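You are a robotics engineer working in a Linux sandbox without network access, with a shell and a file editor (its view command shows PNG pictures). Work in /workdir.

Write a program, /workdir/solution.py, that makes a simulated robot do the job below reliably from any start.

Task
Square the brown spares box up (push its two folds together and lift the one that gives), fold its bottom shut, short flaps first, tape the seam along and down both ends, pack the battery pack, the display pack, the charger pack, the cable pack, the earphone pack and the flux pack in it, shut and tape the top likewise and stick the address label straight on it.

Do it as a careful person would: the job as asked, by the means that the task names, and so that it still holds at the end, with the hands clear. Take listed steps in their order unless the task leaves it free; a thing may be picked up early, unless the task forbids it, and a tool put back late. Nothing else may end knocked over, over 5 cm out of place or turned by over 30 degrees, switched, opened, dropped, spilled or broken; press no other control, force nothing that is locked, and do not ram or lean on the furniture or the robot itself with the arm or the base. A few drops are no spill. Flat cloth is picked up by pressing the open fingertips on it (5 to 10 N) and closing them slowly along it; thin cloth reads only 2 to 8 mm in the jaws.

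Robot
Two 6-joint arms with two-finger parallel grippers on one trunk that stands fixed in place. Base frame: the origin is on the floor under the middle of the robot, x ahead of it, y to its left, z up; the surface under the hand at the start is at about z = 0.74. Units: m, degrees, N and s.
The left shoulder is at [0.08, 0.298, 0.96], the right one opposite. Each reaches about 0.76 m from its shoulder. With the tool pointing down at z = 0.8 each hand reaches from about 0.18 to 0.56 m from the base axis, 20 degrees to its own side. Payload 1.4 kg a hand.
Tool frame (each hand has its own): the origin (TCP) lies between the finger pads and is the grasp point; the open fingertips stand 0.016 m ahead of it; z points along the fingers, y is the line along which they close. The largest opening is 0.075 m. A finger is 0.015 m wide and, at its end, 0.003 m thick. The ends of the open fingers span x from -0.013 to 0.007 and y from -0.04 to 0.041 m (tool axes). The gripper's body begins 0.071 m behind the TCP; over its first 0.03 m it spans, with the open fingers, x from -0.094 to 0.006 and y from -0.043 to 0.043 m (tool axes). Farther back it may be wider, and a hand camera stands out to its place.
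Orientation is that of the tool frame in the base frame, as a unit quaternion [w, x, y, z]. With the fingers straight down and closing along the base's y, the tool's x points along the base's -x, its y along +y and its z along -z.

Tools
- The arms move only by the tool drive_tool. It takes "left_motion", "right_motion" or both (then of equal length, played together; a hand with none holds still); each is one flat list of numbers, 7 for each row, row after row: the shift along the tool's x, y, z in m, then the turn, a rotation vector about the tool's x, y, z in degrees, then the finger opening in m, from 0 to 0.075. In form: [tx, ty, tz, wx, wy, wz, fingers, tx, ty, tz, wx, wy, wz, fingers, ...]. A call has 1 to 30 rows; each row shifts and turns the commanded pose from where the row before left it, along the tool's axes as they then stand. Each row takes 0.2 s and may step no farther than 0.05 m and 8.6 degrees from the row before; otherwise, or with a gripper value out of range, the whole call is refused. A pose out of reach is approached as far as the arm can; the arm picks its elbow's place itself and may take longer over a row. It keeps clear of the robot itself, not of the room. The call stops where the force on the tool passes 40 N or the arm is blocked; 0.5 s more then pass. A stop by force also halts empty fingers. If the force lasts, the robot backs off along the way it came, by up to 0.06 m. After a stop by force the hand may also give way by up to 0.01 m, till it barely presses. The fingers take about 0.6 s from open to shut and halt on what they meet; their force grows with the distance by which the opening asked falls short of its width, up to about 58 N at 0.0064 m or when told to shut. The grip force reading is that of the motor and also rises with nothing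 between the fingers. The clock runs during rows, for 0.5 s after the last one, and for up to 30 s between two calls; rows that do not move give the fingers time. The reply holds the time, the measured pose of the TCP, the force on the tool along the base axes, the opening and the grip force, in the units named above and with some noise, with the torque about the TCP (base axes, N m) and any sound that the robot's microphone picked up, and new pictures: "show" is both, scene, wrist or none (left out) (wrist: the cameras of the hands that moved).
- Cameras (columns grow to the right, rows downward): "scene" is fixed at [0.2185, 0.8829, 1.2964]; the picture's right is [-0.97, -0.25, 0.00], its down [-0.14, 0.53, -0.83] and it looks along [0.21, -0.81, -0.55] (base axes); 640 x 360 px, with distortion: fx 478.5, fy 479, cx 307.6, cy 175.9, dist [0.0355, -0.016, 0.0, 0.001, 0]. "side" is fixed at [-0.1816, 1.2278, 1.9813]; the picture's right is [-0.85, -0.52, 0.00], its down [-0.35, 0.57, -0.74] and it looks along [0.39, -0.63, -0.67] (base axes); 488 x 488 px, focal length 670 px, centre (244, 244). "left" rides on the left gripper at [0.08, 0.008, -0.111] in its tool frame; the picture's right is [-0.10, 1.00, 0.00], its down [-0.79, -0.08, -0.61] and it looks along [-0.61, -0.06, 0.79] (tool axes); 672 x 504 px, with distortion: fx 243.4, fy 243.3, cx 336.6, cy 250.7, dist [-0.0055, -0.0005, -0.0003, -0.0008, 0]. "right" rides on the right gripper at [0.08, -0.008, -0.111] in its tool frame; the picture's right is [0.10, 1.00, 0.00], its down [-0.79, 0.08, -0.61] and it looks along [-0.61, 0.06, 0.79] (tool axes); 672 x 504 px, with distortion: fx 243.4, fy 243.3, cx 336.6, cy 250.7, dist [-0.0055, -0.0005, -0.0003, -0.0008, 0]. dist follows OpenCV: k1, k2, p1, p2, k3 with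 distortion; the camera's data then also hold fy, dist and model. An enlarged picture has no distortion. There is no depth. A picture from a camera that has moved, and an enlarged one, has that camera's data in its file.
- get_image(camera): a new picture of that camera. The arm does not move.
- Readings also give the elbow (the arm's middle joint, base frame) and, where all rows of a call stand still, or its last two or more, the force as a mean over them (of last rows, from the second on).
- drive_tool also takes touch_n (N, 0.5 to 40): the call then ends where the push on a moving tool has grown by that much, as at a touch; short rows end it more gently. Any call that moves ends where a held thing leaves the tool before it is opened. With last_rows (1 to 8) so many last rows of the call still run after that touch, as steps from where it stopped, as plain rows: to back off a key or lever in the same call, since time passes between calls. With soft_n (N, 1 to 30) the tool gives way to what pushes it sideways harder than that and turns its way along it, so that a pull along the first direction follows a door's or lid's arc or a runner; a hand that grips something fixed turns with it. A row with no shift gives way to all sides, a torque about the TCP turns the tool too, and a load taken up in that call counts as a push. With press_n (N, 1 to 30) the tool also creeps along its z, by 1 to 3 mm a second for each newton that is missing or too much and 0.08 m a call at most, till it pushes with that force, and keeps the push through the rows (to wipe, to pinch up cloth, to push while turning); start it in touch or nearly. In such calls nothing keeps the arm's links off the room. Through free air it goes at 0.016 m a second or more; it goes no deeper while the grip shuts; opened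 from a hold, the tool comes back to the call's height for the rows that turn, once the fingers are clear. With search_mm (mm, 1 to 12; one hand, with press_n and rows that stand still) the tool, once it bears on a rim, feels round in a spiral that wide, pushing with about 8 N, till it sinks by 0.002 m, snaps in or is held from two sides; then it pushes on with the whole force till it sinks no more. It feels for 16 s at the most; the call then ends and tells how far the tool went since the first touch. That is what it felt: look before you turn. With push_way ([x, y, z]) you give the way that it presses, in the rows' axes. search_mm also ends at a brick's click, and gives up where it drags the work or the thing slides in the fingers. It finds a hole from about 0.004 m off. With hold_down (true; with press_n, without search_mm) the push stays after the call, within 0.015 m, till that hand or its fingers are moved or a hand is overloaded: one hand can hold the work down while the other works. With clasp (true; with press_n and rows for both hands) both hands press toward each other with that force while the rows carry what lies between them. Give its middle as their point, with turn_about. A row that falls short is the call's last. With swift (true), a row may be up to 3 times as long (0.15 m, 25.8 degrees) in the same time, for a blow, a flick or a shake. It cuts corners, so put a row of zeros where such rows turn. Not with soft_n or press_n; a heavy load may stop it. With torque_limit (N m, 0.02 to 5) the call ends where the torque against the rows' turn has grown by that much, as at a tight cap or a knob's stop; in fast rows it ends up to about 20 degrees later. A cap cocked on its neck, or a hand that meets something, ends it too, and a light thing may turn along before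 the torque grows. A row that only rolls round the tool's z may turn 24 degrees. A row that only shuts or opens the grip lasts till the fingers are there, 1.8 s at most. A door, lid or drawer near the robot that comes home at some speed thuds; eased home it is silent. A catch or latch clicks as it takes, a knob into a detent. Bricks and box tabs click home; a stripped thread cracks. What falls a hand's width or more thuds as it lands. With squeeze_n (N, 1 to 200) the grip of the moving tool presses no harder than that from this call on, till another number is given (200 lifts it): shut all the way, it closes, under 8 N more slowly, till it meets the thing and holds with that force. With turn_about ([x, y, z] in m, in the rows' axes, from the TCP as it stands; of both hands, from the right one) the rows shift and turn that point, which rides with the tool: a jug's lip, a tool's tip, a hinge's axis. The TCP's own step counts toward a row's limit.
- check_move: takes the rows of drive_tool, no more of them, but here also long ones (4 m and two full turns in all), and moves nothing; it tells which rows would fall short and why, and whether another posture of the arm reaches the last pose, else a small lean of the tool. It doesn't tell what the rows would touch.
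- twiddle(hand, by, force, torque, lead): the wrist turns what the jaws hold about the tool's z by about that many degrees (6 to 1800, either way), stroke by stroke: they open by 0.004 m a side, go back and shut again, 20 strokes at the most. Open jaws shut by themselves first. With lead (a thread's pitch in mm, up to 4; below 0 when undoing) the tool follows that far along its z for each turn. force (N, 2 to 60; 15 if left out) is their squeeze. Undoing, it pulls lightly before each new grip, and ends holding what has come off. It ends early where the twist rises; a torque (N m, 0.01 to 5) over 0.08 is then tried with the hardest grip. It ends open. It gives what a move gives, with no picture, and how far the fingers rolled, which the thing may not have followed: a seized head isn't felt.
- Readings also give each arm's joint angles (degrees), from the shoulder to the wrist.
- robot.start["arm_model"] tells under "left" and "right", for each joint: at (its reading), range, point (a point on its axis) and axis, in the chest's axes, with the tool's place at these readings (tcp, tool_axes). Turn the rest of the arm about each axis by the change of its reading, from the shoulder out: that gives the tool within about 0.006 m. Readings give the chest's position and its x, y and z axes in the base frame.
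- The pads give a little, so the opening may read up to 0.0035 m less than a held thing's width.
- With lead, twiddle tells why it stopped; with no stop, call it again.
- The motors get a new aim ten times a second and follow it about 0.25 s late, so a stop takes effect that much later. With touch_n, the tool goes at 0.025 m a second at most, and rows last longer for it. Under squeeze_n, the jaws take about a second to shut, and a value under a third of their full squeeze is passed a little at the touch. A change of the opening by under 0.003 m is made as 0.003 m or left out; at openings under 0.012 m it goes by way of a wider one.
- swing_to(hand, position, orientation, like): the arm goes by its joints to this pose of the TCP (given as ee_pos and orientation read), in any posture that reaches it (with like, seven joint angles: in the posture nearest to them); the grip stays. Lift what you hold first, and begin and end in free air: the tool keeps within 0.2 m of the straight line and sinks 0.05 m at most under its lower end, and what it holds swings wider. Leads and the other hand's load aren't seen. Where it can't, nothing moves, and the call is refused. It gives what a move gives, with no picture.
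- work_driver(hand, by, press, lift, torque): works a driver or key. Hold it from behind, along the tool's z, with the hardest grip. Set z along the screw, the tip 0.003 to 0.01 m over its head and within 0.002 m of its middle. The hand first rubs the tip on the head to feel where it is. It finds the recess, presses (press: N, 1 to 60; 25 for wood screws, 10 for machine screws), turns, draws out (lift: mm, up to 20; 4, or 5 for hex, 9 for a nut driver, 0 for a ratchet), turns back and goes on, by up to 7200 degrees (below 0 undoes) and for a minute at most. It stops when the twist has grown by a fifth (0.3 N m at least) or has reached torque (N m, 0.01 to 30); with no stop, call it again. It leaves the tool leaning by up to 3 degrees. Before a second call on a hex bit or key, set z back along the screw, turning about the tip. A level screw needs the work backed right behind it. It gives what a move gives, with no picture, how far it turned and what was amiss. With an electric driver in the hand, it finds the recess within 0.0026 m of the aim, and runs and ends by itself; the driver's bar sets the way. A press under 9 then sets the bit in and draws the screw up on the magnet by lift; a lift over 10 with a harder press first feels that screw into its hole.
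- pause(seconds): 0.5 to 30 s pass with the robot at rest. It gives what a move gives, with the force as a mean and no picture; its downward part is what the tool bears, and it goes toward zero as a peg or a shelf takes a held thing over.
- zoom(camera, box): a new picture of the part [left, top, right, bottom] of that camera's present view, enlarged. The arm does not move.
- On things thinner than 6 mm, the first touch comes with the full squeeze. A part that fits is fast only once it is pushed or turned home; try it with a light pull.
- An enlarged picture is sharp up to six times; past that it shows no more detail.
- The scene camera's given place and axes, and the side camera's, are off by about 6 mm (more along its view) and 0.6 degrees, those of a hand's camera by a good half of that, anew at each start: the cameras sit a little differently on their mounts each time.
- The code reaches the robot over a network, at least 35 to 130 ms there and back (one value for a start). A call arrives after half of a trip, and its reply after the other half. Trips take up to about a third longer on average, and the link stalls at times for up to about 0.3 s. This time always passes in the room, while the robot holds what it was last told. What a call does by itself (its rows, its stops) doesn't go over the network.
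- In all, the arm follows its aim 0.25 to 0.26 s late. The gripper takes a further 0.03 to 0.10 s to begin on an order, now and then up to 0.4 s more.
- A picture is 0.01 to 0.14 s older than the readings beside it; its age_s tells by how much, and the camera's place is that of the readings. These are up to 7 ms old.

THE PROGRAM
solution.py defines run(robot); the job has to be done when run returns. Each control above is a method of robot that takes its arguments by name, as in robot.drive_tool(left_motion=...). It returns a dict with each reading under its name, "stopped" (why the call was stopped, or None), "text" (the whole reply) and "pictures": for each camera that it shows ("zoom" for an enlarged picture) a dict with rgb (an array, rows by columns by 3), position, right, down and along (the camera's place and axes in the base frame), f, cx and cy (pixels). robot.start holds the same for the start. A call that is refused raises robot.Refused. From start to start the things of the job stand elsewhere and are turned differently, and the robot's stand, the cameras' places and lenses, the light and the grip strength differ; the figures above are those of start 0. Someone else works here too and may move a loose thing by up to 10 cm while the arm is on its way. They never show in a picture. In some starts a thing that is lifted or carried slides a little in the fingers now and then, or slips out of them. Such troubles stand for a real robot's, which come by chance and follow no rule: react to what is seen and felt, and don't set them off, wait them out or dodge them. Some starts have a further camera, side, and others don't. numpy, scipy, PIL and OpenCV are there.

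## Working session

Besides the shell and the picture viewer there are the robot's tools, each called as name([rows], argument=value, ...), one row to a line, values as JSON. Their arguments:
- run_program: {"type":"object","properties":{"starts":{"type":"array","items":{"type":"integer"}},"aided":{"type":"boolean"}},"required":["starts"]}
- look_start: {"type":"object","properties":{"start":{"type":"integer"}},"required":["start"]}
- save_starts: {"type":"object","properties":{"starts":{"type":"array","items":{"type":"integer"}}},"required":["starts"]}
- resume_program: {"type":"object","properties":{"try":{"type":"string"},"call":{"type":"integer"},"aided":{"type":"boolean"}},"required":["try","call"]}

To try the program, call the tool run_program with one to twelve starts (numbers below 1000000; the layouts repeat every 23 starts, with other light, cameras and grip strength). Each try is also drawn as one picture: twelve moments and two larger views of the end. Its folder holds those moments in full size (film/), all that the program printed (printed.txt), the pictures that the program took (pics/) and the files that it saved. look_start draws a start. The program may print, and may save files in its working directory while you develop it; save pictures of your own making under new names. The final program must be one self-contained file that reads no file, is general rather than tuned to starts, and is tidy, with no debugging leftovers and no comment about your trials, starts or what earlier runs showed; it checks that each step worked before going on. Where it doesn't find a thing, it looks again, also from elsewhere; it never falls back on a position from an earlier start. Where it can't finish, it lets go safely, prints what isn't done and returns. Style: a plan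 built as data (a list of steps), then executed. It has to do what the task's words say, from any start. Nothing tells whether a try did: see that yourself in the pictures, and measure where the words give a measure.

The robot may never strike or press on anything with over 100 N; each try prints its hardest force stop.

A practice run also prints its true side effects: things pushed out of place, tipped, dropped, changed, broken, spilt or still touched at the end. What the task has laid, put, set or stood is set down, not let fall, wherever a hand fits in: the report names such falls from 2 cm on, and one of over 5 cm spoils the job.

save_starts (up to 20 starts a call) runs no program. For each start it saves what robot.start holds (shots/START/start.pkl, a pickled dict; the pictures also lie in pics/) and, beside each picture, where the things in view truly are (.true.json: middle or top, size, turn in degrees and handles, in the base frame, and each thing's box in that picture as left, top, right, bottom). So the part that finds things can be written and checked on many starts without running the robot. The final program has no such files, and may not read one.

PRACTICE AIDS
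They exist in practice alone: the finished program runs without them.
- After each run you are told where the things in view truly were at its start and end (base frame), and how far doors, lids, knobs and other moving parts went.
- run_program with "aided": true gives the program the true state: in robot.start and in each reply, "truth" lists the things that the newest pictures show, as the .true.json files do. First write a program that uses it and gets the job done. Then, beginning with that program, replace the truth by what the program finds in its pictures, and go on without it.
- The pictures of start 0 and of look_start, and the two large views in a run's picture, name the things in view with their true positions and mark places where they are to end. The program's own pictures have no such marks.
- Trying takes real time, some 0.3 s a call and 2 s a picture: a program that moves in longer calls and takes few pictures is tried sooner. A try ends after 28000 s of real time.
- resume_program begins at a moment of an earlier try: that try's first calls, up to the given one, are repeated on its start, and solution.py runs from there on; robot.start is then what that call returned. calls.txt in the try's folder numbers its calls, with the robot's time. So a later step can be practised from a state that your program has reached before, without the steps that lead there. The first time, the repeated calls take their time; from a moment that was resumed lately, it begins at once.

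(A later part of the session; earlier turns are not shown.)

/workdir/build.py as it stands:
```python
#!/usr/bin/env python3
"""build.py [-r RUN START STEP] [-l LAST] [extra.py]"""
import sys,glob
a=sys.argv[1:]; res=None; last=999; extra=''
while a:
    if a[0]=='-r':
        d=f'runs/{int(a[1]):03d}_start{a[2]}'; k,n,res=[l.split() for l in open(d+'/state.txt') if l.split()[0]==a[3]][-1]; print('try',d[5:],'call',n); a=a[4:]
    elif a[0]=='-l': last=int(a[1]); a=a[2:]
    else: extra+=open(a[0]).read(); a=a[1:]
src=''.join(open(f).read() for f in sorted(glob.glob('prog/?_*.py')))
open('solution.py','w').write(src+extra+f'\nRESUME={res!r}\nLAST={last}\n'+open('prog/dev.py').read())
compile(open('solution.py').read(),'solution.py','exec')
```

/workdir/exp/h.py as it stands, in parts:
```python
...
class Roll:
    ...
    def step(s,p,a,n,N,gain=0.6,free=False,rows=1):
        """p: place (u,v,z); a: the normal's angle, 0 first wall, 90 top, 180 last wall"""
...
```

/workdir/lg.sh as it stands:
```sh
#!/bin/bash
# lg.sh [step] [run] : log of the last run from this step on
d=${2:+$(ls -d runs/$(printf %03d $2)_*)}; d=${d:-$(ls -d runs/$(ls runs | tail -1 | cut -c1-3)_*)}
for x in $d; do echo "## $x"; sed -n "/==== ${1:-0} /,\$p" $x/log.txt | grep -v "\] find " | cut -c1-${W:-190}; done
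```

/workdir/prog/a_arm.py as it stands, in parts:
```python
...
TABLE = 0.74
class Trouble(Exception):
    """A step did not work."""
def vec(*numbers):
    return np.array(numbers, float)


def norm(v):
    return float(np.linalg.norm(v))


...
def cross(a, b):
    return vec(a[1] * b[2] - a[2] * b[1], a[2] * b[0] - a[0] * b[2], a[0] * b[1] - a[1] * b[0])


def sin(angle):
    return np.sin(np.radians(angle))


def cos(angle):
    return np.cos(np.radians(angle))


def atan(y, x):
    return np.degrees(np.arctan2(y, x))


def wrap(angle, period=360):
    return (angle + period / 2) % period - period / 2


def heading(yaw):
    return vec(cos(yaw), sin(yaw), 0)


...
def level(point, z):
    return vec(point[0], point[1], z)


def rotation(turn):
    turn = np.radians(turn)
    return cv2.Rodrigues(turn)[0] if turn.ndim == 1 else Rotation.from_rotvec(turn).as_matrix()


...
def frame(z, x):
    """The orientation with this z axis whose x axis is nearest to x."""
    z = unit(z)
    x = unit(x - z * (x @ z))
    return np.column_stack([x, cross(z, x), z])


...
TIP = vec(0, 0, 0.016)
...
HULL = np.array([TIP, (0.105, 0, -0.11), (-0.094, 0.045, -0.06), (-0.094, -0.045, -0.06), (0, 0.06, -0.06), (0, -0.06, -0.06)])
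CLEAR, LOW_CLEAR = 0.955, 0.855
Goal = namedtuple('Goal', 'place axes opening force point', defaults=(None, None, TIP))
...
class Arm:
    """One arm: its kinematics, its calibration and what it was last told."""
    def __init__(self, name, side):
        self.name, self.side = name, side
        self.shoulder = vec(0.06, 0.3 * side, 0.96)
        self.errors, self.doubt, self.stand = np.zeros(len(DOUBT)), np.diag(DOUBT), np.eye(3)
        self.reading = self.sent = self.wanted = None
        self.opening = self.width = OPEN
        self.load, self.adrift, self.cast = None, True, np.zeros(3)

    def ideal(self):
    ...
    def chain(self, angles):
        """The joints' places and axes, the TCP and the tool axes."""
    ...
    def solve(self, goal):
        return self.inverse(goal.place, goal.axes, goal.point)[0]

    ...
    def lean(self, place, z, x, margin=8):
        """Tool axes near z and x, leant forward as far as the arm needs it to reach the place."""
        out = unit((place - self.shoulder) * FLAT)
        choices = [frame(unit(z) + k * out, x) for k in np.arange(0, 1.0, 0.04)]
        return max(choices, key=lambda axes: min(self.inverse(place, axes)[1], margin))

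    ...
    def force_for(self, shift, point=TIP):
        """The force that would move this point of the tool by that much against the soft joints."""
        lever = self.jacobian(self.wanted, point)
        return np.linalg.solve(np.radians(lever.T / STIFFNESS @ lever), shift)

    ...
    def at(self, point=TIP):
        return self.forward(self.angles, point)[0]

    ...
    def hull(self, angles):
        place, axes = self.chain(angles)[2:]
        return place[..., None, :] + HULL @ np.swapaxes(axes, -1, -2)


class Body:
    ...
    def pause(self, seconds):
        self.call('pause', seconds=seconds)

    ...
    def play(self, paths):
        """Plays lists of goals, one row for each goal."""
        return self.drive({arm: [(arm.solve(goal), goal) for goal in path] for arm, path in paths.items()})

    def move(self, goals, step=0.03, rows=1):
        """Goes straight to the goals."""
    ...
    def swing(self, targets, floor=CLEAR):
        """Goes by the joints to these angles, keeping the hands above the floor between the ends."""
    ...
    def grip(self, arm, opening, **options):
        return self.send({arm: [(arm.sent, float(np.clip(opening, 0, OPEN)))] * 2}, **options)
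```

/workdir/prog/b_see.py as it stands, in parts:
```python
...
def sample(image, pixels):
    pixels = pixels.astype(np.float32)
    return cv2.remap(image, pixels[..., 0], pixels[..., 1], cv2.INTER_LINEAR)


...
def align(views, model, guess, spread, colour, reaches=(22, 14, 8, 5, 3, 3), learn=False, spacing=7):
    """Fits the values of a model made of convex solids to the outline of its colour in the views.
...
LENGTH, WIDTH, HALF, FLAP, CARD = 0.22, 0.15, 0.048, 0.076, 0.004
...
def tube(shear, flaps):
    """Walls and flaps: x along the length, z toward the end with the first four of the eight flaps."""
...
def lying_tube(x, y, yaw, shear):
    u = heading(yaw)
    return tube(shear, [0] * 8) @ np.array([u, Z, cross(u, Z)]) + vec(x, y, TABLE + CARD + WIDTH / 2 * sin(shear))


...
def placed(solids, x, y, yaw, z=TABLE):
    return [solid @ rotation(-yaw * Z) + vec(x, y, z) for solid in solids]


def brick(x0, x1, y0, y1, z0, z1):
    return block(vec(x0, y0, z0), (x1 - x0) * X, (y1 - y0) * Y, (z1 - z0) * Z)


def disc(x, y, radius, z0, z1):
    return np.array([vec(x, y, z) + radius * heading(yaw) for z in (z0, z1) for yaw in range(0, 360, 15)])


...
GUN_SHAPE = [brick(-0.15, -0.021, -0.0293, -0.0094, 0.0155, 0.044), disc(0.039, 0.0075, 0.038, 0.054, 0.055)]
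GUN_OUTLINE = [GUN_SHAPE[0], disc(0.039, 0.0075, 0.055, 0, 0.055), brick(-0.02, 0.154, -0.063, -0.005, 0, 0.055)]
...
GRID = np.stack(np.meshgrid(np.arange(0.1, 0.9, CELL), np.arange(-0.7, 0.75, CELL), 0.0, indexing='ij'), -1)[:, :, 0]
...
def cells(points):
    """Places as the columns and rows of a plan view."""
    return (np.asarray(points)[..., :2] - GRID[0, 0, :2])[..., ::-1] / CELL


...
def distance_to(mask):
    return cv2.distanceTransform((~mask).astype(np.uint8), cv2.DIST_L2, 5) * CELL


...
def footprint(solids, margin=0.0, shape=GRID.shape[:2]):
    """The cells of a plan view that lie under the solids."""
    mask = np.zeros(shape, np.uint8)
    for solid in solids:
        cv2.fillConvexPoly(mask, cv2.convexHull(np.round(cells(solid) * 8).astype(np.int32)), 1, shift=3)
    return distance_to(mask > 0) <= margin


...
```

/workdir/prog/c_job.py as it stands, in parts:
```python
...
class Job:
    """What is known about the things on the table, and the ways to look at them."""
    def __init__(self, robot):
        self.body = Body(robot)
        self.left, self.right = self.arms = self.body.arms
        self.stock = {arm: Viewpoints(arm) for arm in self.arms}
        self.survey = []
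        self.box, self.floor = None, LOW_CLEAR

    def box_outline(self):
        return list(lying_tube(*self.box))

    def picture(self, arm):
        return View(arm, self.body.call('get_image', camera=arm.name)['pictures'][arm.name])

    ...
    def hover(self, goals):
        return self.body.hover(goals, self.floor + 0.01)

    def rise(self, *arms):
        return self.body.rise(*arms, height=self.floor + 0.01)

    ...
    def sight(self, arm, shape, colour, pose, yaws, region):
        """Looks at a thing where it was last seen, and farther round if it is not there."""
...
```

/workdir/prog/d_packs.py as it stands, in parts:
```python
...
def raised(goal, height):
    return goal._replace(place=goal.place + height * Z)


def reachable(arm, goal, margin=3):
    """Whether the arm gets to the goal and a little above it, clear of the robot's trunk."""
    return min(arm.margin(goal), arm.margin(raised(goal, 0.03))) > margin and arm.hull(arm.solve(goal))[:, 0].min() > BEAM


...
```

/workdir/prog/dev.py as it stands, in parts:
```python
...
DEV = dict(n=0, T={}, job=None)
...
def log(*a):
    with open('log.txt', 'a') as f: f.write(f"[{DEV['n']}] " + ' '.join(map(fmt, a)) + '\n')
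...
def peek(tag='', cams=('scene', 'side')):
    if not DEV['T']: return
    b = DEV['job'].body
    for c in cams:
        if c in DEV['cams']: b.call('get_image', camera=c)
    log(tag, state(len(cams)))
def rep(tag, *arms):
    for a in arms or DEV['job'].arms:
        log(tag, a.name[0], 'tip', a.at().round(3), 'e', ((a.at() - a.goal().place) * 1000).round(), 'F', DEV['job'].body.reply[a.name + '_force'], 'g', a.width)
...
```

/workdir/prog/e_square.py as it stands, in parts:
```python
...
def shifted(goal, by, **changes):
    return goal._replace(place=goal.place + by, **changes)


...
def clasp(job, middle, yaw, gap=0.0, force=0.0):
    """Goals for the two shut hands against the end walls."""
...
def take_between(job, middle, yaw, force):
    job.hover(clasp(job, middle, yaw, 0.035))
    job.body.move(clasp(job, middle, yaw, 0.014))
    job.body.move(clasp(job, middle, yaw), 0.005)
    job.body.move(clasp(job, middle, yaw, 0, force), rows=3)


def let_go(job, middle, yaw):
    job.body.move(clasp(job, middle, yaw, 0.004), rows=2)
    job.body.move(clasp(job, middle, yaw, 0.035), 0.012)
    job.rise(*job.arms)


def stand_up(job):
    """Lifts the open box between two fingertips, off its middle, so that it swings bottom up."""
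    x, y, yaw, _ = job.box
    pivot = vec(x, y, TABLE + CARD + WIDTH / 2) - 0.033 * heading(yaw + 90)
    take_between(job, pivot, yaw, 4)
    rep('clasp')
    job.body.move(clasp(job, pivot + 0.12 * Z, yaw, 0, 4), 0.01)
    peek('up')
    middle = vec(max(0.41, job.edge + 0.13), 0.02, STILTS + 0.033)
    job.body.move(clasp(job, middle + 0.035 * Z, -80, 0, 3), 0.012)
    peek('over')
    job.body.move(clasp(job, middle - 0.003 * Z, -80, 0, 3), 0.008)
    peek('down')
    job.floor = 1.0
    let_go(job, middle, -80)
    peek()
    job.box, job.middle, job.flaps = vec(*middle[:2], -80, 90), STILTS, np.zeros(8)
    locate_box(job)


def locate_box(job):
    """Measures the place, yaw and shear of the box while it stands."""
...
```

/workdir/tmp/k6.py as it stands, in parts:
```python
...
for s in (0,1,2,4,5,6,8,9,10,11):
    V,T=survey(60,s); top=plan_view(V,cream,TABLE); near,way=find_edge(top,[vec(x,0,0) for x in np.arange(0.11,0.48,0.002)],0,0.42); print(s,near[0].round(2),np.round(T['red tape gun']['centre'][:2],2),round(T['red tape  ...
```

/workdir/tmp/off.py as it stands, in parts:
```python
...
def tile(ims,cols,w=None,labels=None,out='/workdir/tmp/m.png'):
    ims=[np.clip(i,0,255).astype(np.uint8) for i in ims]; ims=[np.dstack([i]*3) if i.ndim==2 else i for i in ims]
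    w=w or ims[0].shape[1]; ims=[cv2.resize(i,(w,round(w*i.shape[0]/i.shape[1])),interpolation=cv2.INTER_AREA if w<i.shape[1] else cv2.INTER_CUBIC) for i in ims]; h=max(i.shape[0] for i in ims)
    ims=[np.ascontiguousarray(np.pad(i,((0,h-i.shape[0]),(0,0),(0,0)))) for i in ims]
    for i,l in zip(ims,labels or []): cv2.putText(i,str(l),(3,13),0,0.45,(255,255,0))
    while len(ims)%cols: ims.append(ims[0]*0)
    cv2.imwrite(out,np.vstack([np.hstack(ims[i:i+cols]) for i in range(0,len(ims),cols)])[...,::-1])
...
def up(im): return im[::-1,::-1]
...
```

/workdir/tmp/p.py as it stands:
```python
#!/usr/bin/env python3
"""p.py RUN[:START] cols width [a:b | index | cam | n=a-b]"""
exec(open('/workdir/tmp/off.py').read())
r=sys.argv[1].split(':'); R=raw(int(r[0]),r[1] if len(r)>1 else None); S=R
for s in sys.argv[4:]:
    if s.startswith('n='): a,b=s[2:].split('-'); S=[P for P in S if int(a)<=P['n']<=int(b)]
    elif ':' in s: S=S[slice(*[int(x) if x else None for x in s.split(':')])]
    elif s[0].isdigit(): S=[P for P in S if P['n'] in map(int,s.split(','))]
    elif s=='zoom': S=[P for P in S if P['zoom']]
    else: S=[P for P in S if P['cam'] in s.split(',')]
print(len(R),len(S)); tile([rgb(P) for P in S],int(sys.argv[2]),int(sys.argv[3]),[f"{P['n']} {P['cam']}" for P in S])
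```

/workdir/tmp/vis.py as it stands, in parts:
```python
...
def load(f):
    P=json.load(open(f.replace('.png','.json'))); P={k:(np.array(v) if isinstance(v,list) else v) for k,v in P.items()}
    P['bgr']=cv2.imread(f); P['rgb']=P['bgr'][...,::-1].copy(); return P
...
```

```bash
cd /workdir
python3 - <<'E'
import re
p='/workdir/prog/a_arm.py'; s=open(p).read()
s=s.replace("""        self.load, self.adrift, self.cast = None, True, np.zeros(3)
""","""        self.load, self.bulk, self.adrift, self.cast = None, HULL, True, np.zeros(3)
""").replace("place[..., None, :] + HULL @ np.swapaxes","place[..., None, :] + self.bulk @ np.swapaxes")
open(p,'w').write(s)
p='/workdir/prog/c_job.py'; s=open(p).read()
s=s.replace("""        self.box, self.floor = None, LOW_CLEAR

    def box_outline(self):
        return list(lying_tube(*self.box))
""","""        self.box = self.middle = None
        self.floor = LOW_CLEAR

    def box_outline(self):
        return list(lying_tube(*self.box)) if self.middle is None else placed(tube(self.box[3], self.flaps), *self.box[:3], self.middle)
""")
open(p,'w').write(s)
p='/workdir/prog/e_square.py'; s=open(p).read()
s=s.replace("-80, 0, 3)","-80, 0, 4.5)")
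open(p,'w').write(s)
E
cat > prog/f_flaps.py <<'E'


# ---------------------------------------------------------------- folding the flaps

def rim(job, height=0.0):
    """The middle of the box's upper end, and the ways along and across it."""
    u = heading(job.box[2])
    return level(job.box, job.middle + HALF + height), u, cross(Z, u)


def site(job, x, y, yaw):
    """The pose nearest to this one at which the box stands well on the table and clear of what is behind."""
    behind = GRID[job.fixed & (job.depth > 0.2) & (np.abs(GRID[..., 1] - y) < 0.12), 0].min(initial=1)
    half = (LENGTH * abs(cos(yaw)) + WIDTH * abs(sin(yaw))) / 2
    return vec(min(max(x, job.edge + max(half - 0.01, 0.115)), behind - half - 0.015), y, yaw)


def shove(job, x, y, yaw):
    """Slides the standing box between two fingertips till it is at about this pose."""
    target = site(job, x, y, yaw)
    for _ in range(4):
        pose = job.box[:3]
        change = target - pose
        if norm(change[:2]) < 0.018 and abs(change[2]) < 5:
            return
        height = job.middle + 0.008
        take_between(job, level(pose, height), pose[2], 5)
        stages = [clasp(job, level(pose + k * change, height), pose[2] + k * change[2], 0, 5)
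                  for k in np.linspace(0, 1, int(norm(change[:2]) / 0.01 + abs(change[2]) / 4) + 3)]
        job.body.play({arm: [stage[arm] for stage in stages + stages[-1:]] for arm in job.arms})
        rep('shoved'); peek()
        let_go(job, level(target, height), target[2])
        job.box[:3] = target
        locate_box(job)
    raise Trouble('the box does not go to its place')


def fold_short_flaps(job):
    """Bends both short flaps well past level, since they spring back, and draws the fingers out."""
    body = job.body
    middle, u, v = rim(job, -CARD)

    def fingers(angle, radius, force=0.0, gap=0.0):
        goals, tilt = {}, np.interp(angle, (90, 150), (18, 12))
        for arm in job.arms:
            out = -arm.side * u
            place = middle + (LENGTH / 2 + gap - radius * sin(angle)) * out + radius * cos(angle) * Z + 0.003 * v
            goals[arm] = Goal(place, arm.lean(place, 0.25 * v - cos(tilt) * Z - sin(tilt) * out, sin(10) * out - cos(10) * v, 4), 0,
                              -force * (cos(angle) * out + sin(angle) * Z))
        return goals

    def sweep(stages):
        stages = [fingers(*stage) for stage in stages]
        body.play({arm: [stage[arm] for stage in stages] for arm in job.arms})

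    def bent():
        return [atan(LENGTH / 2 + (arm.at() - middle) @ u * arm.side, arm.at()[2] - middle[2]) for arm in job.arms]

    job.hover(fingers(0, 0.1, gap=0.03))
    body.move(fingers(0, 0.055, gap=0.02), 0.02)
    peek('before')
    for angles in np.split(np.linspace(7.5, 142.5, 18), 3):
        sweep((angle, np.interp(angle, (0, 60, 150), (0.055, 0.052, 0.044)), np.interp(angle, (0, 30), (2, 7))) for angle in angles)
        rep(bent()); peek()
    for force in (8.5, 10, 12):
        if min(bent()) < 144:
            sweep([(142.5, 0.045, force)] * 2)
            log('more', bent())
    body.pause(10)
    rep(bent()); peek()
    reached = min(bent())
    sweep([(145, 0.048, 3), (137, 0.053, 1), (130, 0.058)])
    sweep([(120, 0.064), (110, 0.068), (100, 0.068), (85, 0.068), (60, 0.06), (30, 0.06)])
    body.move(fingers(0, 0.1, gap=0.03))
    job.rise(*job.arms)
    job.flaps[[1, 3]] = 90
    locate_box(job)
    if reached < 130:
        raise Trouble('a short flap does not stay down')


def fold_long_flap(job, out, pusher, push, slope, backer, back):
    """Bends one long flap down to level while the other hand backs the opposite wall."""
    body, radius = job.body, 0.055
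    middle, u, _ = rim(job, 0.001)
    back = back._replace(place=middle - (WIDTH / 2 + 0.002) * out - 0.012 * Z)
    angles = np.arange(-30, 120)
    gaps = 0.002 + (FLAP - radius) * np.tan(np.radians(np.maximum(slope - angles, 0)))
    angle, more, drift, aside, brace = -6, 1.5, 0, np.zeros(2), np.zeros(3)
    for _ in range(40):
        aim = min(angle + 12, 93)
        along, normal = cos(aim) * Z - sin(aim) * out, cos(aim) * out + sin(aim) * Z
        force = aside @ (along, u) - (more + np.interp(aim, (0, 10, 50), (0, 2, 6))) * normal
        place = middle + (WIDTH / 2 + drift) * out + radius * along + np.interp(aim, angles, gaps) * normal
        body.play({pusher: [push._replace(place=place, force=force)], backer: [back._replace(force=brace - 0.85 * (force @ out) * out)]})
        miss = back.place - backer.at(back.point)
        drift, brace = np.clip(-miss @ out, -0.02, 0.02), np.clip(brace + 0.4 * backer.force_for(miss, back.point), -3, 3)
        reach = pusher.at(push.point) - middle - (WIDTH / 2 + drift) * out
        last, angle = angle, np.interp(atan(-reach @ out, reach[2]), angles - atan(gaps, radius), angles)
        short = np.hypot(radius, np.interp(angle, angles, gaps)) - np.hypot(reach @ out, reach[2])
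        needed = pusher.force_for(short * (cos(angle) * Z - sin(angle) * out) - (reach @ u) * u, push.point)
        aside = np.clip(aside + 0.6 * needed @ np.column_stack([along, u]), (-4, -3), (4, 3))
        more = np.clip(more + 0.12 * (8 - (angle - last)), -3, 8)
        log('flap', round(angle), round(short * 1000), round(drift * 1000), more, aside.round(1), brace.round(1))
        if angle > 80 and angle - last < 1.5:
            break
    body.pause(3)
    peek()
    push = push._replace(place=pusher.at(push.point))
    body.move({pusher: push, backer: shifted(back, -0.02 * out)}, rows=2)
    body.move({pusher: raised(push, 0.075)}, 0.015)
    if angle < 80:
        raise Trouble('a long flap does not go down')


def fold_long_flaps(job):
    body, left, right = job.body, job.left, job.right
    middle, u, v = rim(job, 0.001)
    slant, pair = frame(sin(35) * u - cos(35) * Z, -u), vec(-0.01, 0, 0.016)
    near = Goal(middle - 0.095 * v + 0.055 * Z, frame(0.36 * v - Z, -v), 0.06, None, pair)
    far = Goal(middle + 0.095 * v + 0.055 * Z, slant, 0, None, TIP + 0.003 * np.sign(-slant[:, 1] @ v) * Y)
    behind = far._replace(place=middle + 0.09 * v - 0.012 * Z, axes=rotation(-30 * u) @ slant)
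    before = near._replace(place=middle - 0.087 * v - 0.012 * Z, axes=frame(0.9 * v - Z, -v))
    job.hover({left: shifted(behind, 0.02 * v), right: shifted(near, -0.01 * v)})
    body.move({left: behind, right: near}, 0.02)
    fold_long_flap(job, -v, right, near, 18, left, behind)
    body.move({left: far, right: shifted(before, 0.072 * Z - 0.018 * v)})
    body.move({right: before}, 0.02)
    fold_long_flap(job, v, left, far, 10, right, before)
    job.rise(left, right)
    job.flaps[[0, 2]] = 50
    locate_box(job)
E
cat > prog/z_plan.py <<'E'


CROSSWISE, FOR_TAPE = (0.41, 0.02, -80), (0.455, -0.01, -31)

PLAN = [
    ('find the box', calibrate),
    ('find the other things', survey),
    ('move the packs out of the way', make_room),
    ('square the box up', square_up),
    ('stand it bottom up', stand_up),
    ('fold the short bottom flaps', fold_short_flaps),
    ('turn the box for taping', shove, *FOR_TAPE),
    ('fold the long bottom flaps', fold_long_flaps),
]


def run(robot):
    job = Job(robot)
    for name, step, *arguments in PLAN:
        step(job, *arguments)
E
./build.py -r 67 22 5
```

```text
try 067_start22 call 251
```

resume_program(try="067_start22", call=251, aided=true)

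```text
start 22: the program ran to its end; ended at 505 s after 85 calls; force stops 0; side effects: none; picture: runs/068_start22/film.png
truly, at the start (base frame, m): brown spares box middle [0.46, 0.005, 0.742], turned -90.0 degrees; battery pack middle [0.604, 0.322, 0.751], turned 67.0 degrees; brown spares box inside top [0.418, 0.005, 0.818], turned -90.0 degrees; display pack middle [0.375, 0.304, 0.752], turned 9.0 degrees; charger pack middle [0.541, 0.175, 0.758], turned -10.0 degrees; cable pack middle [0.619, 0.228, 0.754], turned -87.0 degrees; earphone pack middle [0.63, -0.141, 0.755], turned 52.0 degrees; flux pack middle [0.638, 0.062, 0.756], turned -4.0 degrees; address label middle [0.595, -0.497, 0.815], turned -90.0 degrees; brown spares box back bottom flap middle [0.374, -0.145, 0.751], turned to 0.0 degrees (shut 90.0, open 0.0); brown spares box front bottom flap middle [0.374, 0.005, 0.742], turned to 0.0 degrees (shut 90.0, open 0.0); brown spares box back wall middle [0.46, -0.145, 0.751], turned to 178.0 degrees (shut 90.0, open 0.0); brown spares box left bottom flap middle [0.378, 0.04, 0.748], turned to 0.0 degrees (shut 90.0, open 0.0); brown spares box left wall middle [0.46, 0.04, 0.748], turned to 2.0 degrees (shut 90.0, open 0.0); brown spares box back top flap middle [0.546, -0.145, 0.751], turned to 0.0 degrees (shut 90.0, open 0.0); brown spares box front top flap middle [0.546, 0.005, 0.742], turned to 0.0 degrees (shut 90.0, open 0.0)
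truly, at the end (base frame, m): brown spares box middle [0.422, -0.091, 0.864], turned -32.0 degrees; battery pack middle [0.604, 0.322, 0.751], turned 67.0 degrees; brown spares box inside top [0.463, -0.026, 0.906], turned -32.0 degrees; display pack middle [0.375, 0.304, 0.752], turned 9.0 degrees; charger pack middle [0.362, 0.522, 0.758], turned -170.0 degrees; cable pack middle [0.357, 0.429, 0.754], turned -5.0 degrees; earphone pack middle [0.69, 0.291, 0.755], turned 89.0 degrees; flux pack middle [0.513, 0.288, 0.756], turned 17.0 degrees; address label middle [0.595, -0.497, 0.815], turned -90.0 degrees; brown spares box left bottom flap middle [0.402, 0.011, 0.906], turned to 93.6 degrees (shut 90.0, open 0.0); brown spares box back bottom flap middle [0.493, 0.011, 0.936], turned to 50.4 degrees (shut 90.0, open 0.0); brown spares box left wall middle [0.371, 0.032, 0.864], turned to 87.4 degrees (shut 90.0, open 0.0); brown spares box front bottom flap middle [0.438, -0.065, 0.936], turned to 51.3 degrees (shut 90.0, open 0.0); brown spares box back wall middle [0.509, 0.036, 0.864], turned to 92.6 degrees (shut 90.0, open 0.0); brown spares box left top flap middle [0.371, 0.032, 0.782], turned to 0.0 degrees (shut 90.0, open 0.0); brown spares box right bottom flap middle [0.529, -0.065, 0.906], turned to 93.1 degrees (shut 90.0, open 0.0)
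truly, parts that move: brown spares box back bottom flap turns from 90 (shut) to 0 (open) degrees: 0 at the start, -1.5 to 90.2 on the way, 50.4 at the end; brown spares box front bottom flap turns from 90 (shut) to 0 (open) degrees: 0 at the start, 0 to 90.4 on the way, 51.3 at the end; brown spares box back wall turns from 90 (shut) to 0 (open) degrees: 178 at the start, 45 to 178 on the way, 92.6 at the end; brown spares box left bottom flap turns from 90 (shut) to 0 (open) degrees: 0 at the start, 0 to 154.5 on the way, 93.6 at the end; brown spares box left wall turns from 90 (shut) to 0 (open) degrees: 2 at the start, 2 to 135 on the way, 87.4 at the end; brown spares box back top flap turns from 90 (shut) to 0 (open) degrees: 0 at the start, -1.2 to 4.6 on the way, 0.5 at the end; brown spares box front top flap turns from 90 (shut) to 0 (open) degrees: 0 at the start, -0.5 to 4.8 on the way, 2.1 at the end; brown spares box left top flap turns from 90 (shut) to 0 (open) degrees: 0 at the start, 0 to 0 on the way, 0 at the end
```

```bash
cd /workdir; ./lg.sh 5; python3 tmp/p.py 68 4 400 scene
```

```text
## runs/068_start22
[251] ==== 5 fold the short bottom flaps  clock 395.6
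[255] before T: c=[0.412 0.01643 0.864] front=[0.336, 0.004, 0.864] yaw=-81.0 tilt=90 th=[90.3] 
[256] (51.05 55.04) l tip [0.395 0.087 0.941] e [1 -2 -3] F (-0.3 3.8 4.3) g 0
[256] (51.05 55.04) r tip [0.418 -0.047 0.938] e [0 5 -5] F (1.4 -3.6 4.1) g 0
[258]  T: c=[0.4149 0.01573 0.864] front=[0.339, 0.003, 0.864] yaw=-80.0 tilt=90 th=[89.5] LB=51 RB=57
[259] (97.25 96.4) l tip [0.397 0.078 0.902] e [2 -1 -2] F (1 -1.4 6.4) g 0
[259] (97.25 96.4) r tip [0.419 -0.04 0.902] e [3 2 -1] F (0.4 0.4 8) g 0
[261]  T: c=[0.4159 0.01573 0.864] front=[0.34, 0.003, 0.864] yaw=-80.0 tilt=90 th=[89.5] LB=99 RB=97
[262] (157.4 154.2) l tip [0.387 0.109 0.865] e [-5 9 -7] F (-0.1 -6.1 4.6) g 0
[262] (157.4 154.2) r tip [0.422 -0.07 0.866] e [2 -7 -7] F (0 5.9 5.6) g 0
[264]  T: c=[0.4133 0.01854 0.864] front=[0.337, 0.008, 0.864] yaw=-80.0 tilt=90 th=[87.8] LB=154 RB=154
[265] (157.4 154.2) l tip [0.387 0.109 0.865] e [-5 9 -7] F (1.7 -5.6 5.3) g 0
[265] (157.4 154.2) r tip [0.422 -0.07 0.866] e [2 -7 -7] F (-0.6 6.5 5.4) g 0
[267]  T: c=[0.4133 0.01854 0.864] front=[0.337, 0.008, 0.864] yaw=-80.0 tilt=90 th=[87.8] LB=154 RB=154
[276] standing [0.4085 0.02052 -80.04 87.63] 0.8447 484 T: c=[0.4153 0.01854 0.864] front=[0.339, 0.008, 0.864] yaw=-80.0 tilt=90 th=[87.8] LB=94 RB=93
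[276] done T: c=[0.4153 0.01854 0.864] front=[0.339, 0.008, 0.864] yaw=-80.0 tilt=90 th=[87.8] LB=94 RB=93 cpu 0.9207
[276] ==== 6 turn the box for taping  clock 429.6
[281] shoved l tip [0.361 0.05 0.873] e [3 1 1] F (-4.7 7.1 -0.8) g 0
[281] shoved r tip [0.553 -0.067 0.866] e [1 2 -6] F (5.9 -2.3 0.6) g 0
[283]  T: c=[0.4645 -0.01268 0.864] front=[0.422, -0.077, 0.864] yaw=-31.0 tilt=90 th=[87.5] LB=94 RB=93
[292] standing [0.456 -0.01233 -31.19 87.45] 0.7993 434 T: c=[0.4635 -0.01268 0.864] front=[0.421, -0.077, 0.864] yaw=-31.0 tilt=90 th=[87.5] LB=94 RB=93
[292] done T: c=[0.4635 -0.01268 0.864] front=[0.421, -0.077, 0.864] yaw=-31.0 tilt=90 th=[87.5] LB=94 RB=93 cpu 0.6937
[292] ==== 7 fold the long bottom flaps  clock 452.6
[295] flap 10 -1 0 0.5746 [-0.2 -0.1] [-0.2 0.2 0.3]
[296] flap 19 -1 -2 0.4422 [-0.4 -0.2] [-0.5 0.3 0.6]
[297] flap 25 9 -3 0.6533 [0.7 -0.3] [-0.7 0.4 0.8]
[298] flap 27 7 -4 1.328 [1.5 -0.3] [-1 0.3 1.1]
[299] flap 32 6 -4 1.696 [2.1 -0.3] [-1.2 0.3 1.3]
[300] flap 37 7 -3 2.146 [2.8 -0.2] [-1.5 0.3 1.5]
[301] flap 46 7 -3 2.034 [3.3 -0.2] [-1.7 0.3 1.7]
[302] flap 58 9 -2 1.533 [4 -0.2] [-2 0.5 2]
[303] flap 70 9 -2 0.9631 [4 -0.1] [-2.2 0.6 2.2]
[304] flap 81 9 -3 0.7121 [4 -0] [-2.5 0.5 2.4]
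[305] flap 89 9 -3 0.6789 [4 0.1] [-2.7 0.5 2.5]
[306] flap 89 9 -3 1.631 [4 0.2] [-2.9 0.4 2.7]
[309]  T: c=[0.4676 -0.00975 0.864] front=[0.425, -0.074, 0.864] yaw=-31.0 tilt=90 th=[87.4] FB=90 KT=4 LB=94 RB=93
[314] flap 10 1 2 0.5688 [0.4 -0.5] [-0.1 -0.2 0]
[315] flap 17 0 0 0.6462 [0.6 -0.9] [-0.1 -0.2 0]
[316] flap 21 0 0 1.129 [0.9 -1.3] [-0 -0.2 0]
[317] flap 24 1 0 1.737 [1.2 -1.8] [0 -0.2 0]
[318] flap 26 1 0 2.498 [1.6 -2.3] [0.1 -0.3 0.1]
[319] flap 31 3 0 2.878 [2.1 -2.6] [0.1 -0.3 0.1]
[320] flap 38 3 0 2.907 [2.2 -2.4] [0.2 -0.4 0.2]
[321] flap 53 2 0 2.061 [2 -1.3] [0.2 -0.5 0.2]
[322] flap 75 2 0 0.4659 [1.8 0] [0.1 -0.5 0.3]
[323] flap 90 3 0 -0.4117 [2 1.6] [0.1 -0.5 0.4]
[324] flap 89 4 -1 0.7187 [2.3 1.3] [0.1 -0.5 0.4]
[327]  T: c=[0.4646 -0.01575 0.864] front=[0.422, -0.08, 0.864] yaw=-31.0 tilt=90 th=[87.4] FB=51 FT=4 KB=89 LB=94 RB=93
[336] standing [0.4583 -0.0261 -31.52 87.37] 0.8653 424 T: c=[0.4657 -0.0275 0.864] front=[0.422, -0.091, 0.864] yaw=-32.0 tilt=90 th=[87.4] FB=51 KB=50 LB=94 RB=93
[336] done T: c=[0.4657 -0.0275 0.864] front=[0.422, -0.091, 0.864] yaw=-32.0 tilt=90 th=[87.4] FB=51 KB=50 LB=94 RB=93 cpu 0.7903
28 8
```

View /workdir/tmp/m.png

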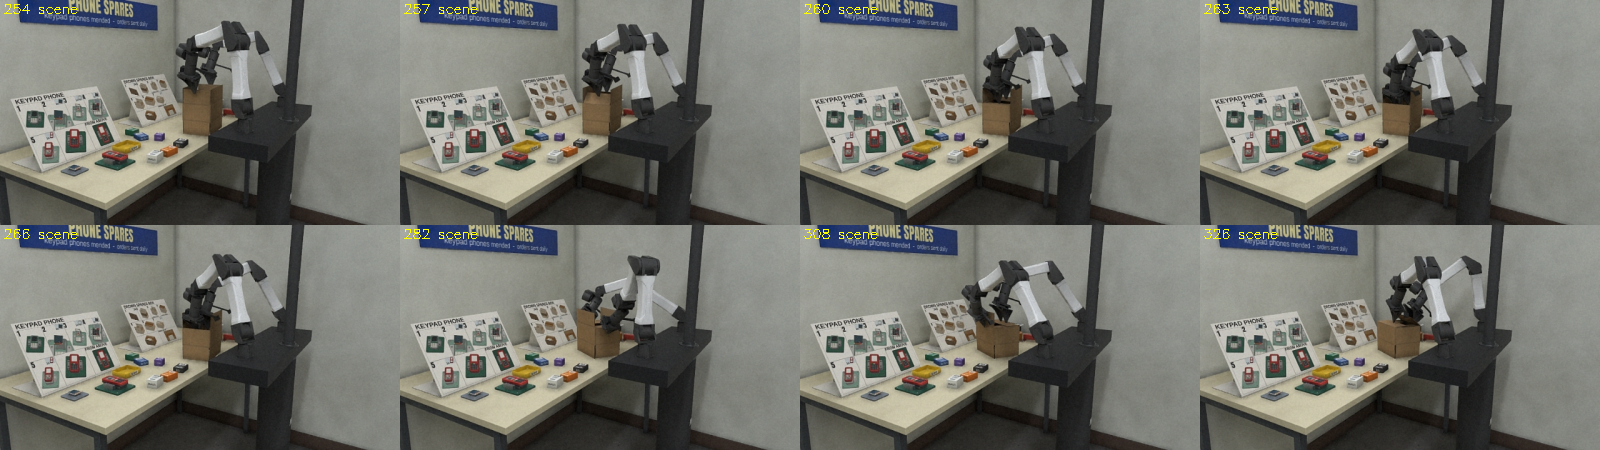

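```bash
cd /workdir && cat > prog/g_gun.py <<'E'


# ---------------------------------------------------------------- handling the tape gun

HANDLE, ROLLER, GUN_WEIGHT = vec(-0.05, -0.018, 0.02), vec(0.1415, -0.0505, 0.029), 4.2
GUN_CORNERS = np.array([(x, y, z) for x, y in ((-0.154, -0.018), (0.154, -0.055), (0.039, 0.063)) for z in (0, 0.055)])
Grip = namedtuple('Grip', 'way tilt slide depth', defaults=(0, 0, 0))
Grip.__doc__ = 'How the handle lies in the hand; way is 1 with the camera over the roll, -1 with it over the butt.'
TURNING, TAPING = Grip(-1), Grip(1, 6)


def in_hand(grip):
    """The gun's axes and origin in the tool's frame."""
    axes = frame(sin(grip.tilt) * X - cos(grip.tilt) * Z, grip.way * X).T
    return axes, -axes @ (HANDLE + vec(grip.slide, 0, grip.depth))


def gun_goal(grip, place, axes, point):
    """The goal that brings a point of the gun to a place, with the gun turned to these axes."""
    own, origin = in_hand(grip)
    return Goal(place, axes @ own.T, None, None, origin + own @ point)


def gun_lying(grip, pose):
    axes = rotation(pose[2] * Z)
    return gun_goal(grip, level(pose, TABLE) + axes @ HANDLE, axes, HANDLE)


def holds_gun(job):
    return 0.016 < job.right.width < 0.028


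def bear(job, grip):
    """Allows for the gun's weight and size in the right hand, or for none."""
    job.grip, job.right.load, job.right.bulk = grip, None, HULL
    if grip:
        axes, origin = in_hand(grip)
        job.right.load, job.right.bulk = (GUN_WEIGHT, origin + axes @ vec(0.035, 0, 0.029)), np.vstack([HULL, origin + GUN_CORNERS @ axes.T])


def check_grip(job):
    """Measures from the hub of the roll how the gun lies in the hand now."""
    view, (place, axes) = job.picture(job.right), job.right.chain(job.right.angles)[2:]

    def hub(tilt, slide, depth, aside):
        own, origin = in_hand(Grip(1, tilt, slide, depth))
        return [place + (origin + (GUN_SHAPE[1] + aside * Y) @ own.T) @ axes.T]

    fit = align([view], hub, (*job.grip[1:], 0), (10, 0.01, 0.002, 0.002), scarlet, (60, 40, 22, 14, 8, 5, 3, 3))
    log('grip', fit[:4], job.right.width)
    if not holds_gun(job) or fit.share < 0.5:
        raise Trouble('the tape gun has slipped')
    bear(job, Grip(1, *fit.values[:3]))


def locate_gun(job):
    job.gun = job.sight(job.right, GUN_SHAPE, scarlet, job.gun, range(-180, 180, 8), GRID[..., 0] > 0)
    log('gun', job.gun, DEV['T']['red tape gun']['centre'], DEV['T']['red tape gun']['yaw'])
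    return job.gun


def take_gun(job, grip):
    body, arm = job.body, job.right
    for _ in range(4):
        goal = gun_lying(grip, locate_gun(job))._replace(opening=0.05)
        if job.hover({arm: goal}) and body.move({arm: raised(goal, 0.07)}):
            fit = align([job.picture(arm)], lambda *pose: placed(GUN_SHAPE, *pose), job.gun, (0.01, 0.01, 2), scarlet)
            log('close', fit[:4])
            if fit.share > 0.6 and norm((fit.values - job.gun)[:2]) < 0.012:
                goal = gun_lying(grip, fit.values)._replace(opening=0.05)
                if body.move({arm: raised(goal, 0.035)}) and body.move({arm: goal}, 0.01) and body.grip(arm, 0, squeeze_n=200) and holds_gun(job):
                    rep('grip', arm)
                    bear(job, grip)
                    body.move({arm: raised(goal, 0.11)._replace(opening=0)}, 0.02)
                    rep('lifted', arm); peek(); log(DEV['T']['red tape gun'])
                    if holds_gun(job):
                        return
        bear(job, None)
        body.grip(arm, 0.05)
        job.rise(arm)
    raise Trouble('the tape gun does not stay in the hand')


def lay_gun(job, pose):
    body, arm, goal = job.body, job.right, gun_lying(job.grip, pose)
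    body.swing({arm: arm.solve(raised(goal, 0.11))}, 0.83)
    body.move({arm: raised(goal, 0.035)}, 0.02)
    body.move({arm: raised(goal, 0.002)}, 0.008)
    rep('low', arm); peek(); log(DEV['T']['red tape gun'])
    bear(job, None)
    body.move({arm: raised(goal, -0.001)}, rows=3)
    rep('down', arm); peek(); log(DEV['T']['red tape gun'])
    body.grip(arm, 0.05)
    body.move({arm: raised(goal, 0.08)}, 0.02)
    job.gun = pose
    job.rise(arm)


def gun_berth(job):
    """A pose for the gun, clear of the box's places, in which the hand can take it either way round."""
    boxes = [solid for pose in (CROSSWISE, FOR_TAPE) for solid in placed(tube(90, [0] * 8), *site(job, *pose))]
    room = distance_to(footprint(boxes, 0.012) | (job.fixed & (job.depth > 0)))
    outline = np.concatenate([np.linspace((-0.154, -0.018, 0), (0, -0.018, 0), 8), disc(0.039, 0.0075, 0.048, 0, 0)[:24:2],
                              np.linspace((-0.015, -0.04, 0), (0.148, -0.055, 0), 8), [(-0.05, -0.05, 0), (-0.05, 0.015, 0)]])
    places, choices = GRID[25:130:2, 35:160:2].reshape(-1, 3), []
    for yaw in [*range(-130, -25, 10), *range(40, 135, 10)]:
        gap = sample(room, cells(places[:, None] + outline @ rotation(-yaw * Z))).min(1)
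        support = sample(job.depth.astype(np.float32), cells(places[:, None] + 0.03 * heading(yaw)))[:, 0]
        cost = np.linalg.norm(places - level(job.gun, 0), axis=1) + abs(yaw) / 1000 - 20 * np.minimum(gap, 0.035) - 20 * np.minimum(support, 0.07)
        choices += [(cost[k], *places[k, :2], yaw) for k in np.flatnonzero((gap > 0.008) & (support > 0.045))]
    for _, *pose in sorted(choices):
        goals = [raised(gun_lying(grip, vec(*pose)), height) for grip in (TAPING, TURNING) for height in (0, 0.11)]
        if all(reachable(job.right, goal, 7) and job.right.hull(job.right.solve(goal))[:, 1].min() > job.wall + 0.035 for goal in goals):
            return vec(*pose)
    raise Trouble('there is no room to turn the tape gun')


def turn_gun(job):
    """Lays the gun so that the hand can take it the way round that taping needs."""
    job.home, job.berth = locate_gun(job), gun_berth(job)
    log('berth', job.berth)
    take_gun(job, TURNING)
    lay_gun(job, job.berth)


def return_gun(job):
    for _ in range(3):
        take_gun(job, TURNING)
        lay_gun(job, job.home)
        miss = locate_gun(job) - job.home
        if norm(miss[:2]) < 0.025 and abs(wrap(miss[2])) < 15:
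            return
    raise Trouble('the tape gun is not back in its place')
E
cat > tmp/q.py <<'E'
exec(open('/workdir/tmp/off.py').read())
import types
J=pickle.load(open('tmp/jobs.pkl','rb')); ims=[]
for s,j in sorted(J.items()):
    job=types.SimpleNamespace(**j); job.right=Arm('right',-1); t=time.time()
    im=j['mosaic'][:200,:362].copy()
    def show(m,col): im[cv2.morphologyEx(up(m)[:200,:362].astype(np.uint8),cv2.MORPH_GRADIENT,np.ones((2,2)))>0]=col
    for pose in (CROSSWISE,FOR_TAPE): show(footprint(placed([brick(-.114,.114,-.079,.079,0,0)],*site(job,*pose))),(0,0,255))
    try: p=gun_berth(job); show(footprint(placed(GUN_OUTLINE,*p)),(0,255,0))
    except Trouble: p=None
    print(s,p,site(job,*FOR_TAPE),site(job,*CROSSWISE)[0],round(time.time()-t,1)); ims.append(im[20:,140:350])
tile(ims,6,260,sorted(J))
E
python3 tmp/q.py
```

```text
0 [  0.456  -0.256 -50.   ] [  0.455  -0.01  -31.   ] 0.41 0.1
1 [ 0.456 -0.28  60.   ] [  0.455  -0.01  -31.   ] 0.41 0.1
2 [ 0.488 -0.352 50.   ] [  0.455  -0.01  -31.   ] 0.41 0.1
3 [ 0.384 -0.296 50.   ] [  0.455  -0.01  -31.   ] 0.41 0.1
4 [  0.368  -0.208 -40.   ] [  0.455  -0.01  -31.   ] 0.41 0.1
5 [  0.472  -0.28  -60.   ] [  0.455  -0.01  -31.   ] 0.41 0.1
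6 [  0.36   -0.296 -50.   ] [  0.455  -0.01  -31.   ] 0.41 0.1
7 [  0.384  -0.24  -60.   ] [  0.455  -0.01  -31.   ] 0.41 0.1
8 [  0.4   -0.24 -50.  ] [  0.455  -0.01  -31.   ] 0.41 0.1
9 [  0.472  -0.24  -50.   ] [  0.4629  -0.01   -31.    ] 0.4550000000000002 0.1
10 [  0.368  -0.232 -60.   ] [  0.455  -0.01  -31.   ] 0.41 0.1
11 [  0.432  -0.2   -40.   ] [  0.455  -0.01  -31.   ] 0.4450000000000002 0.2
14 [  0.424  -0.2   -40.   ] [  0.455  -0.01  -31.   ] 0.41 0.1
15 [ 0.376 -0.304 50.   ] [  0.455  -0.01  -31.   ] 0.41 0.1
17 [  0.352  -0.2   -60.   ] [  0.455  -0.01  -31.   ] 0.41 0.1
20 [  0.392  -0.224 -40.   ] [  0.4041  -0.01   -31.    ] 0.41 0.1
21 [ 0.424 -0.336 50.   ] [  0.455  -0.01  -31.   ] 0.41 0.1
22 [ 0.472 -0.344 50.   ] [  0.455  -0.01  -31.   ] 0.41 0.1
```

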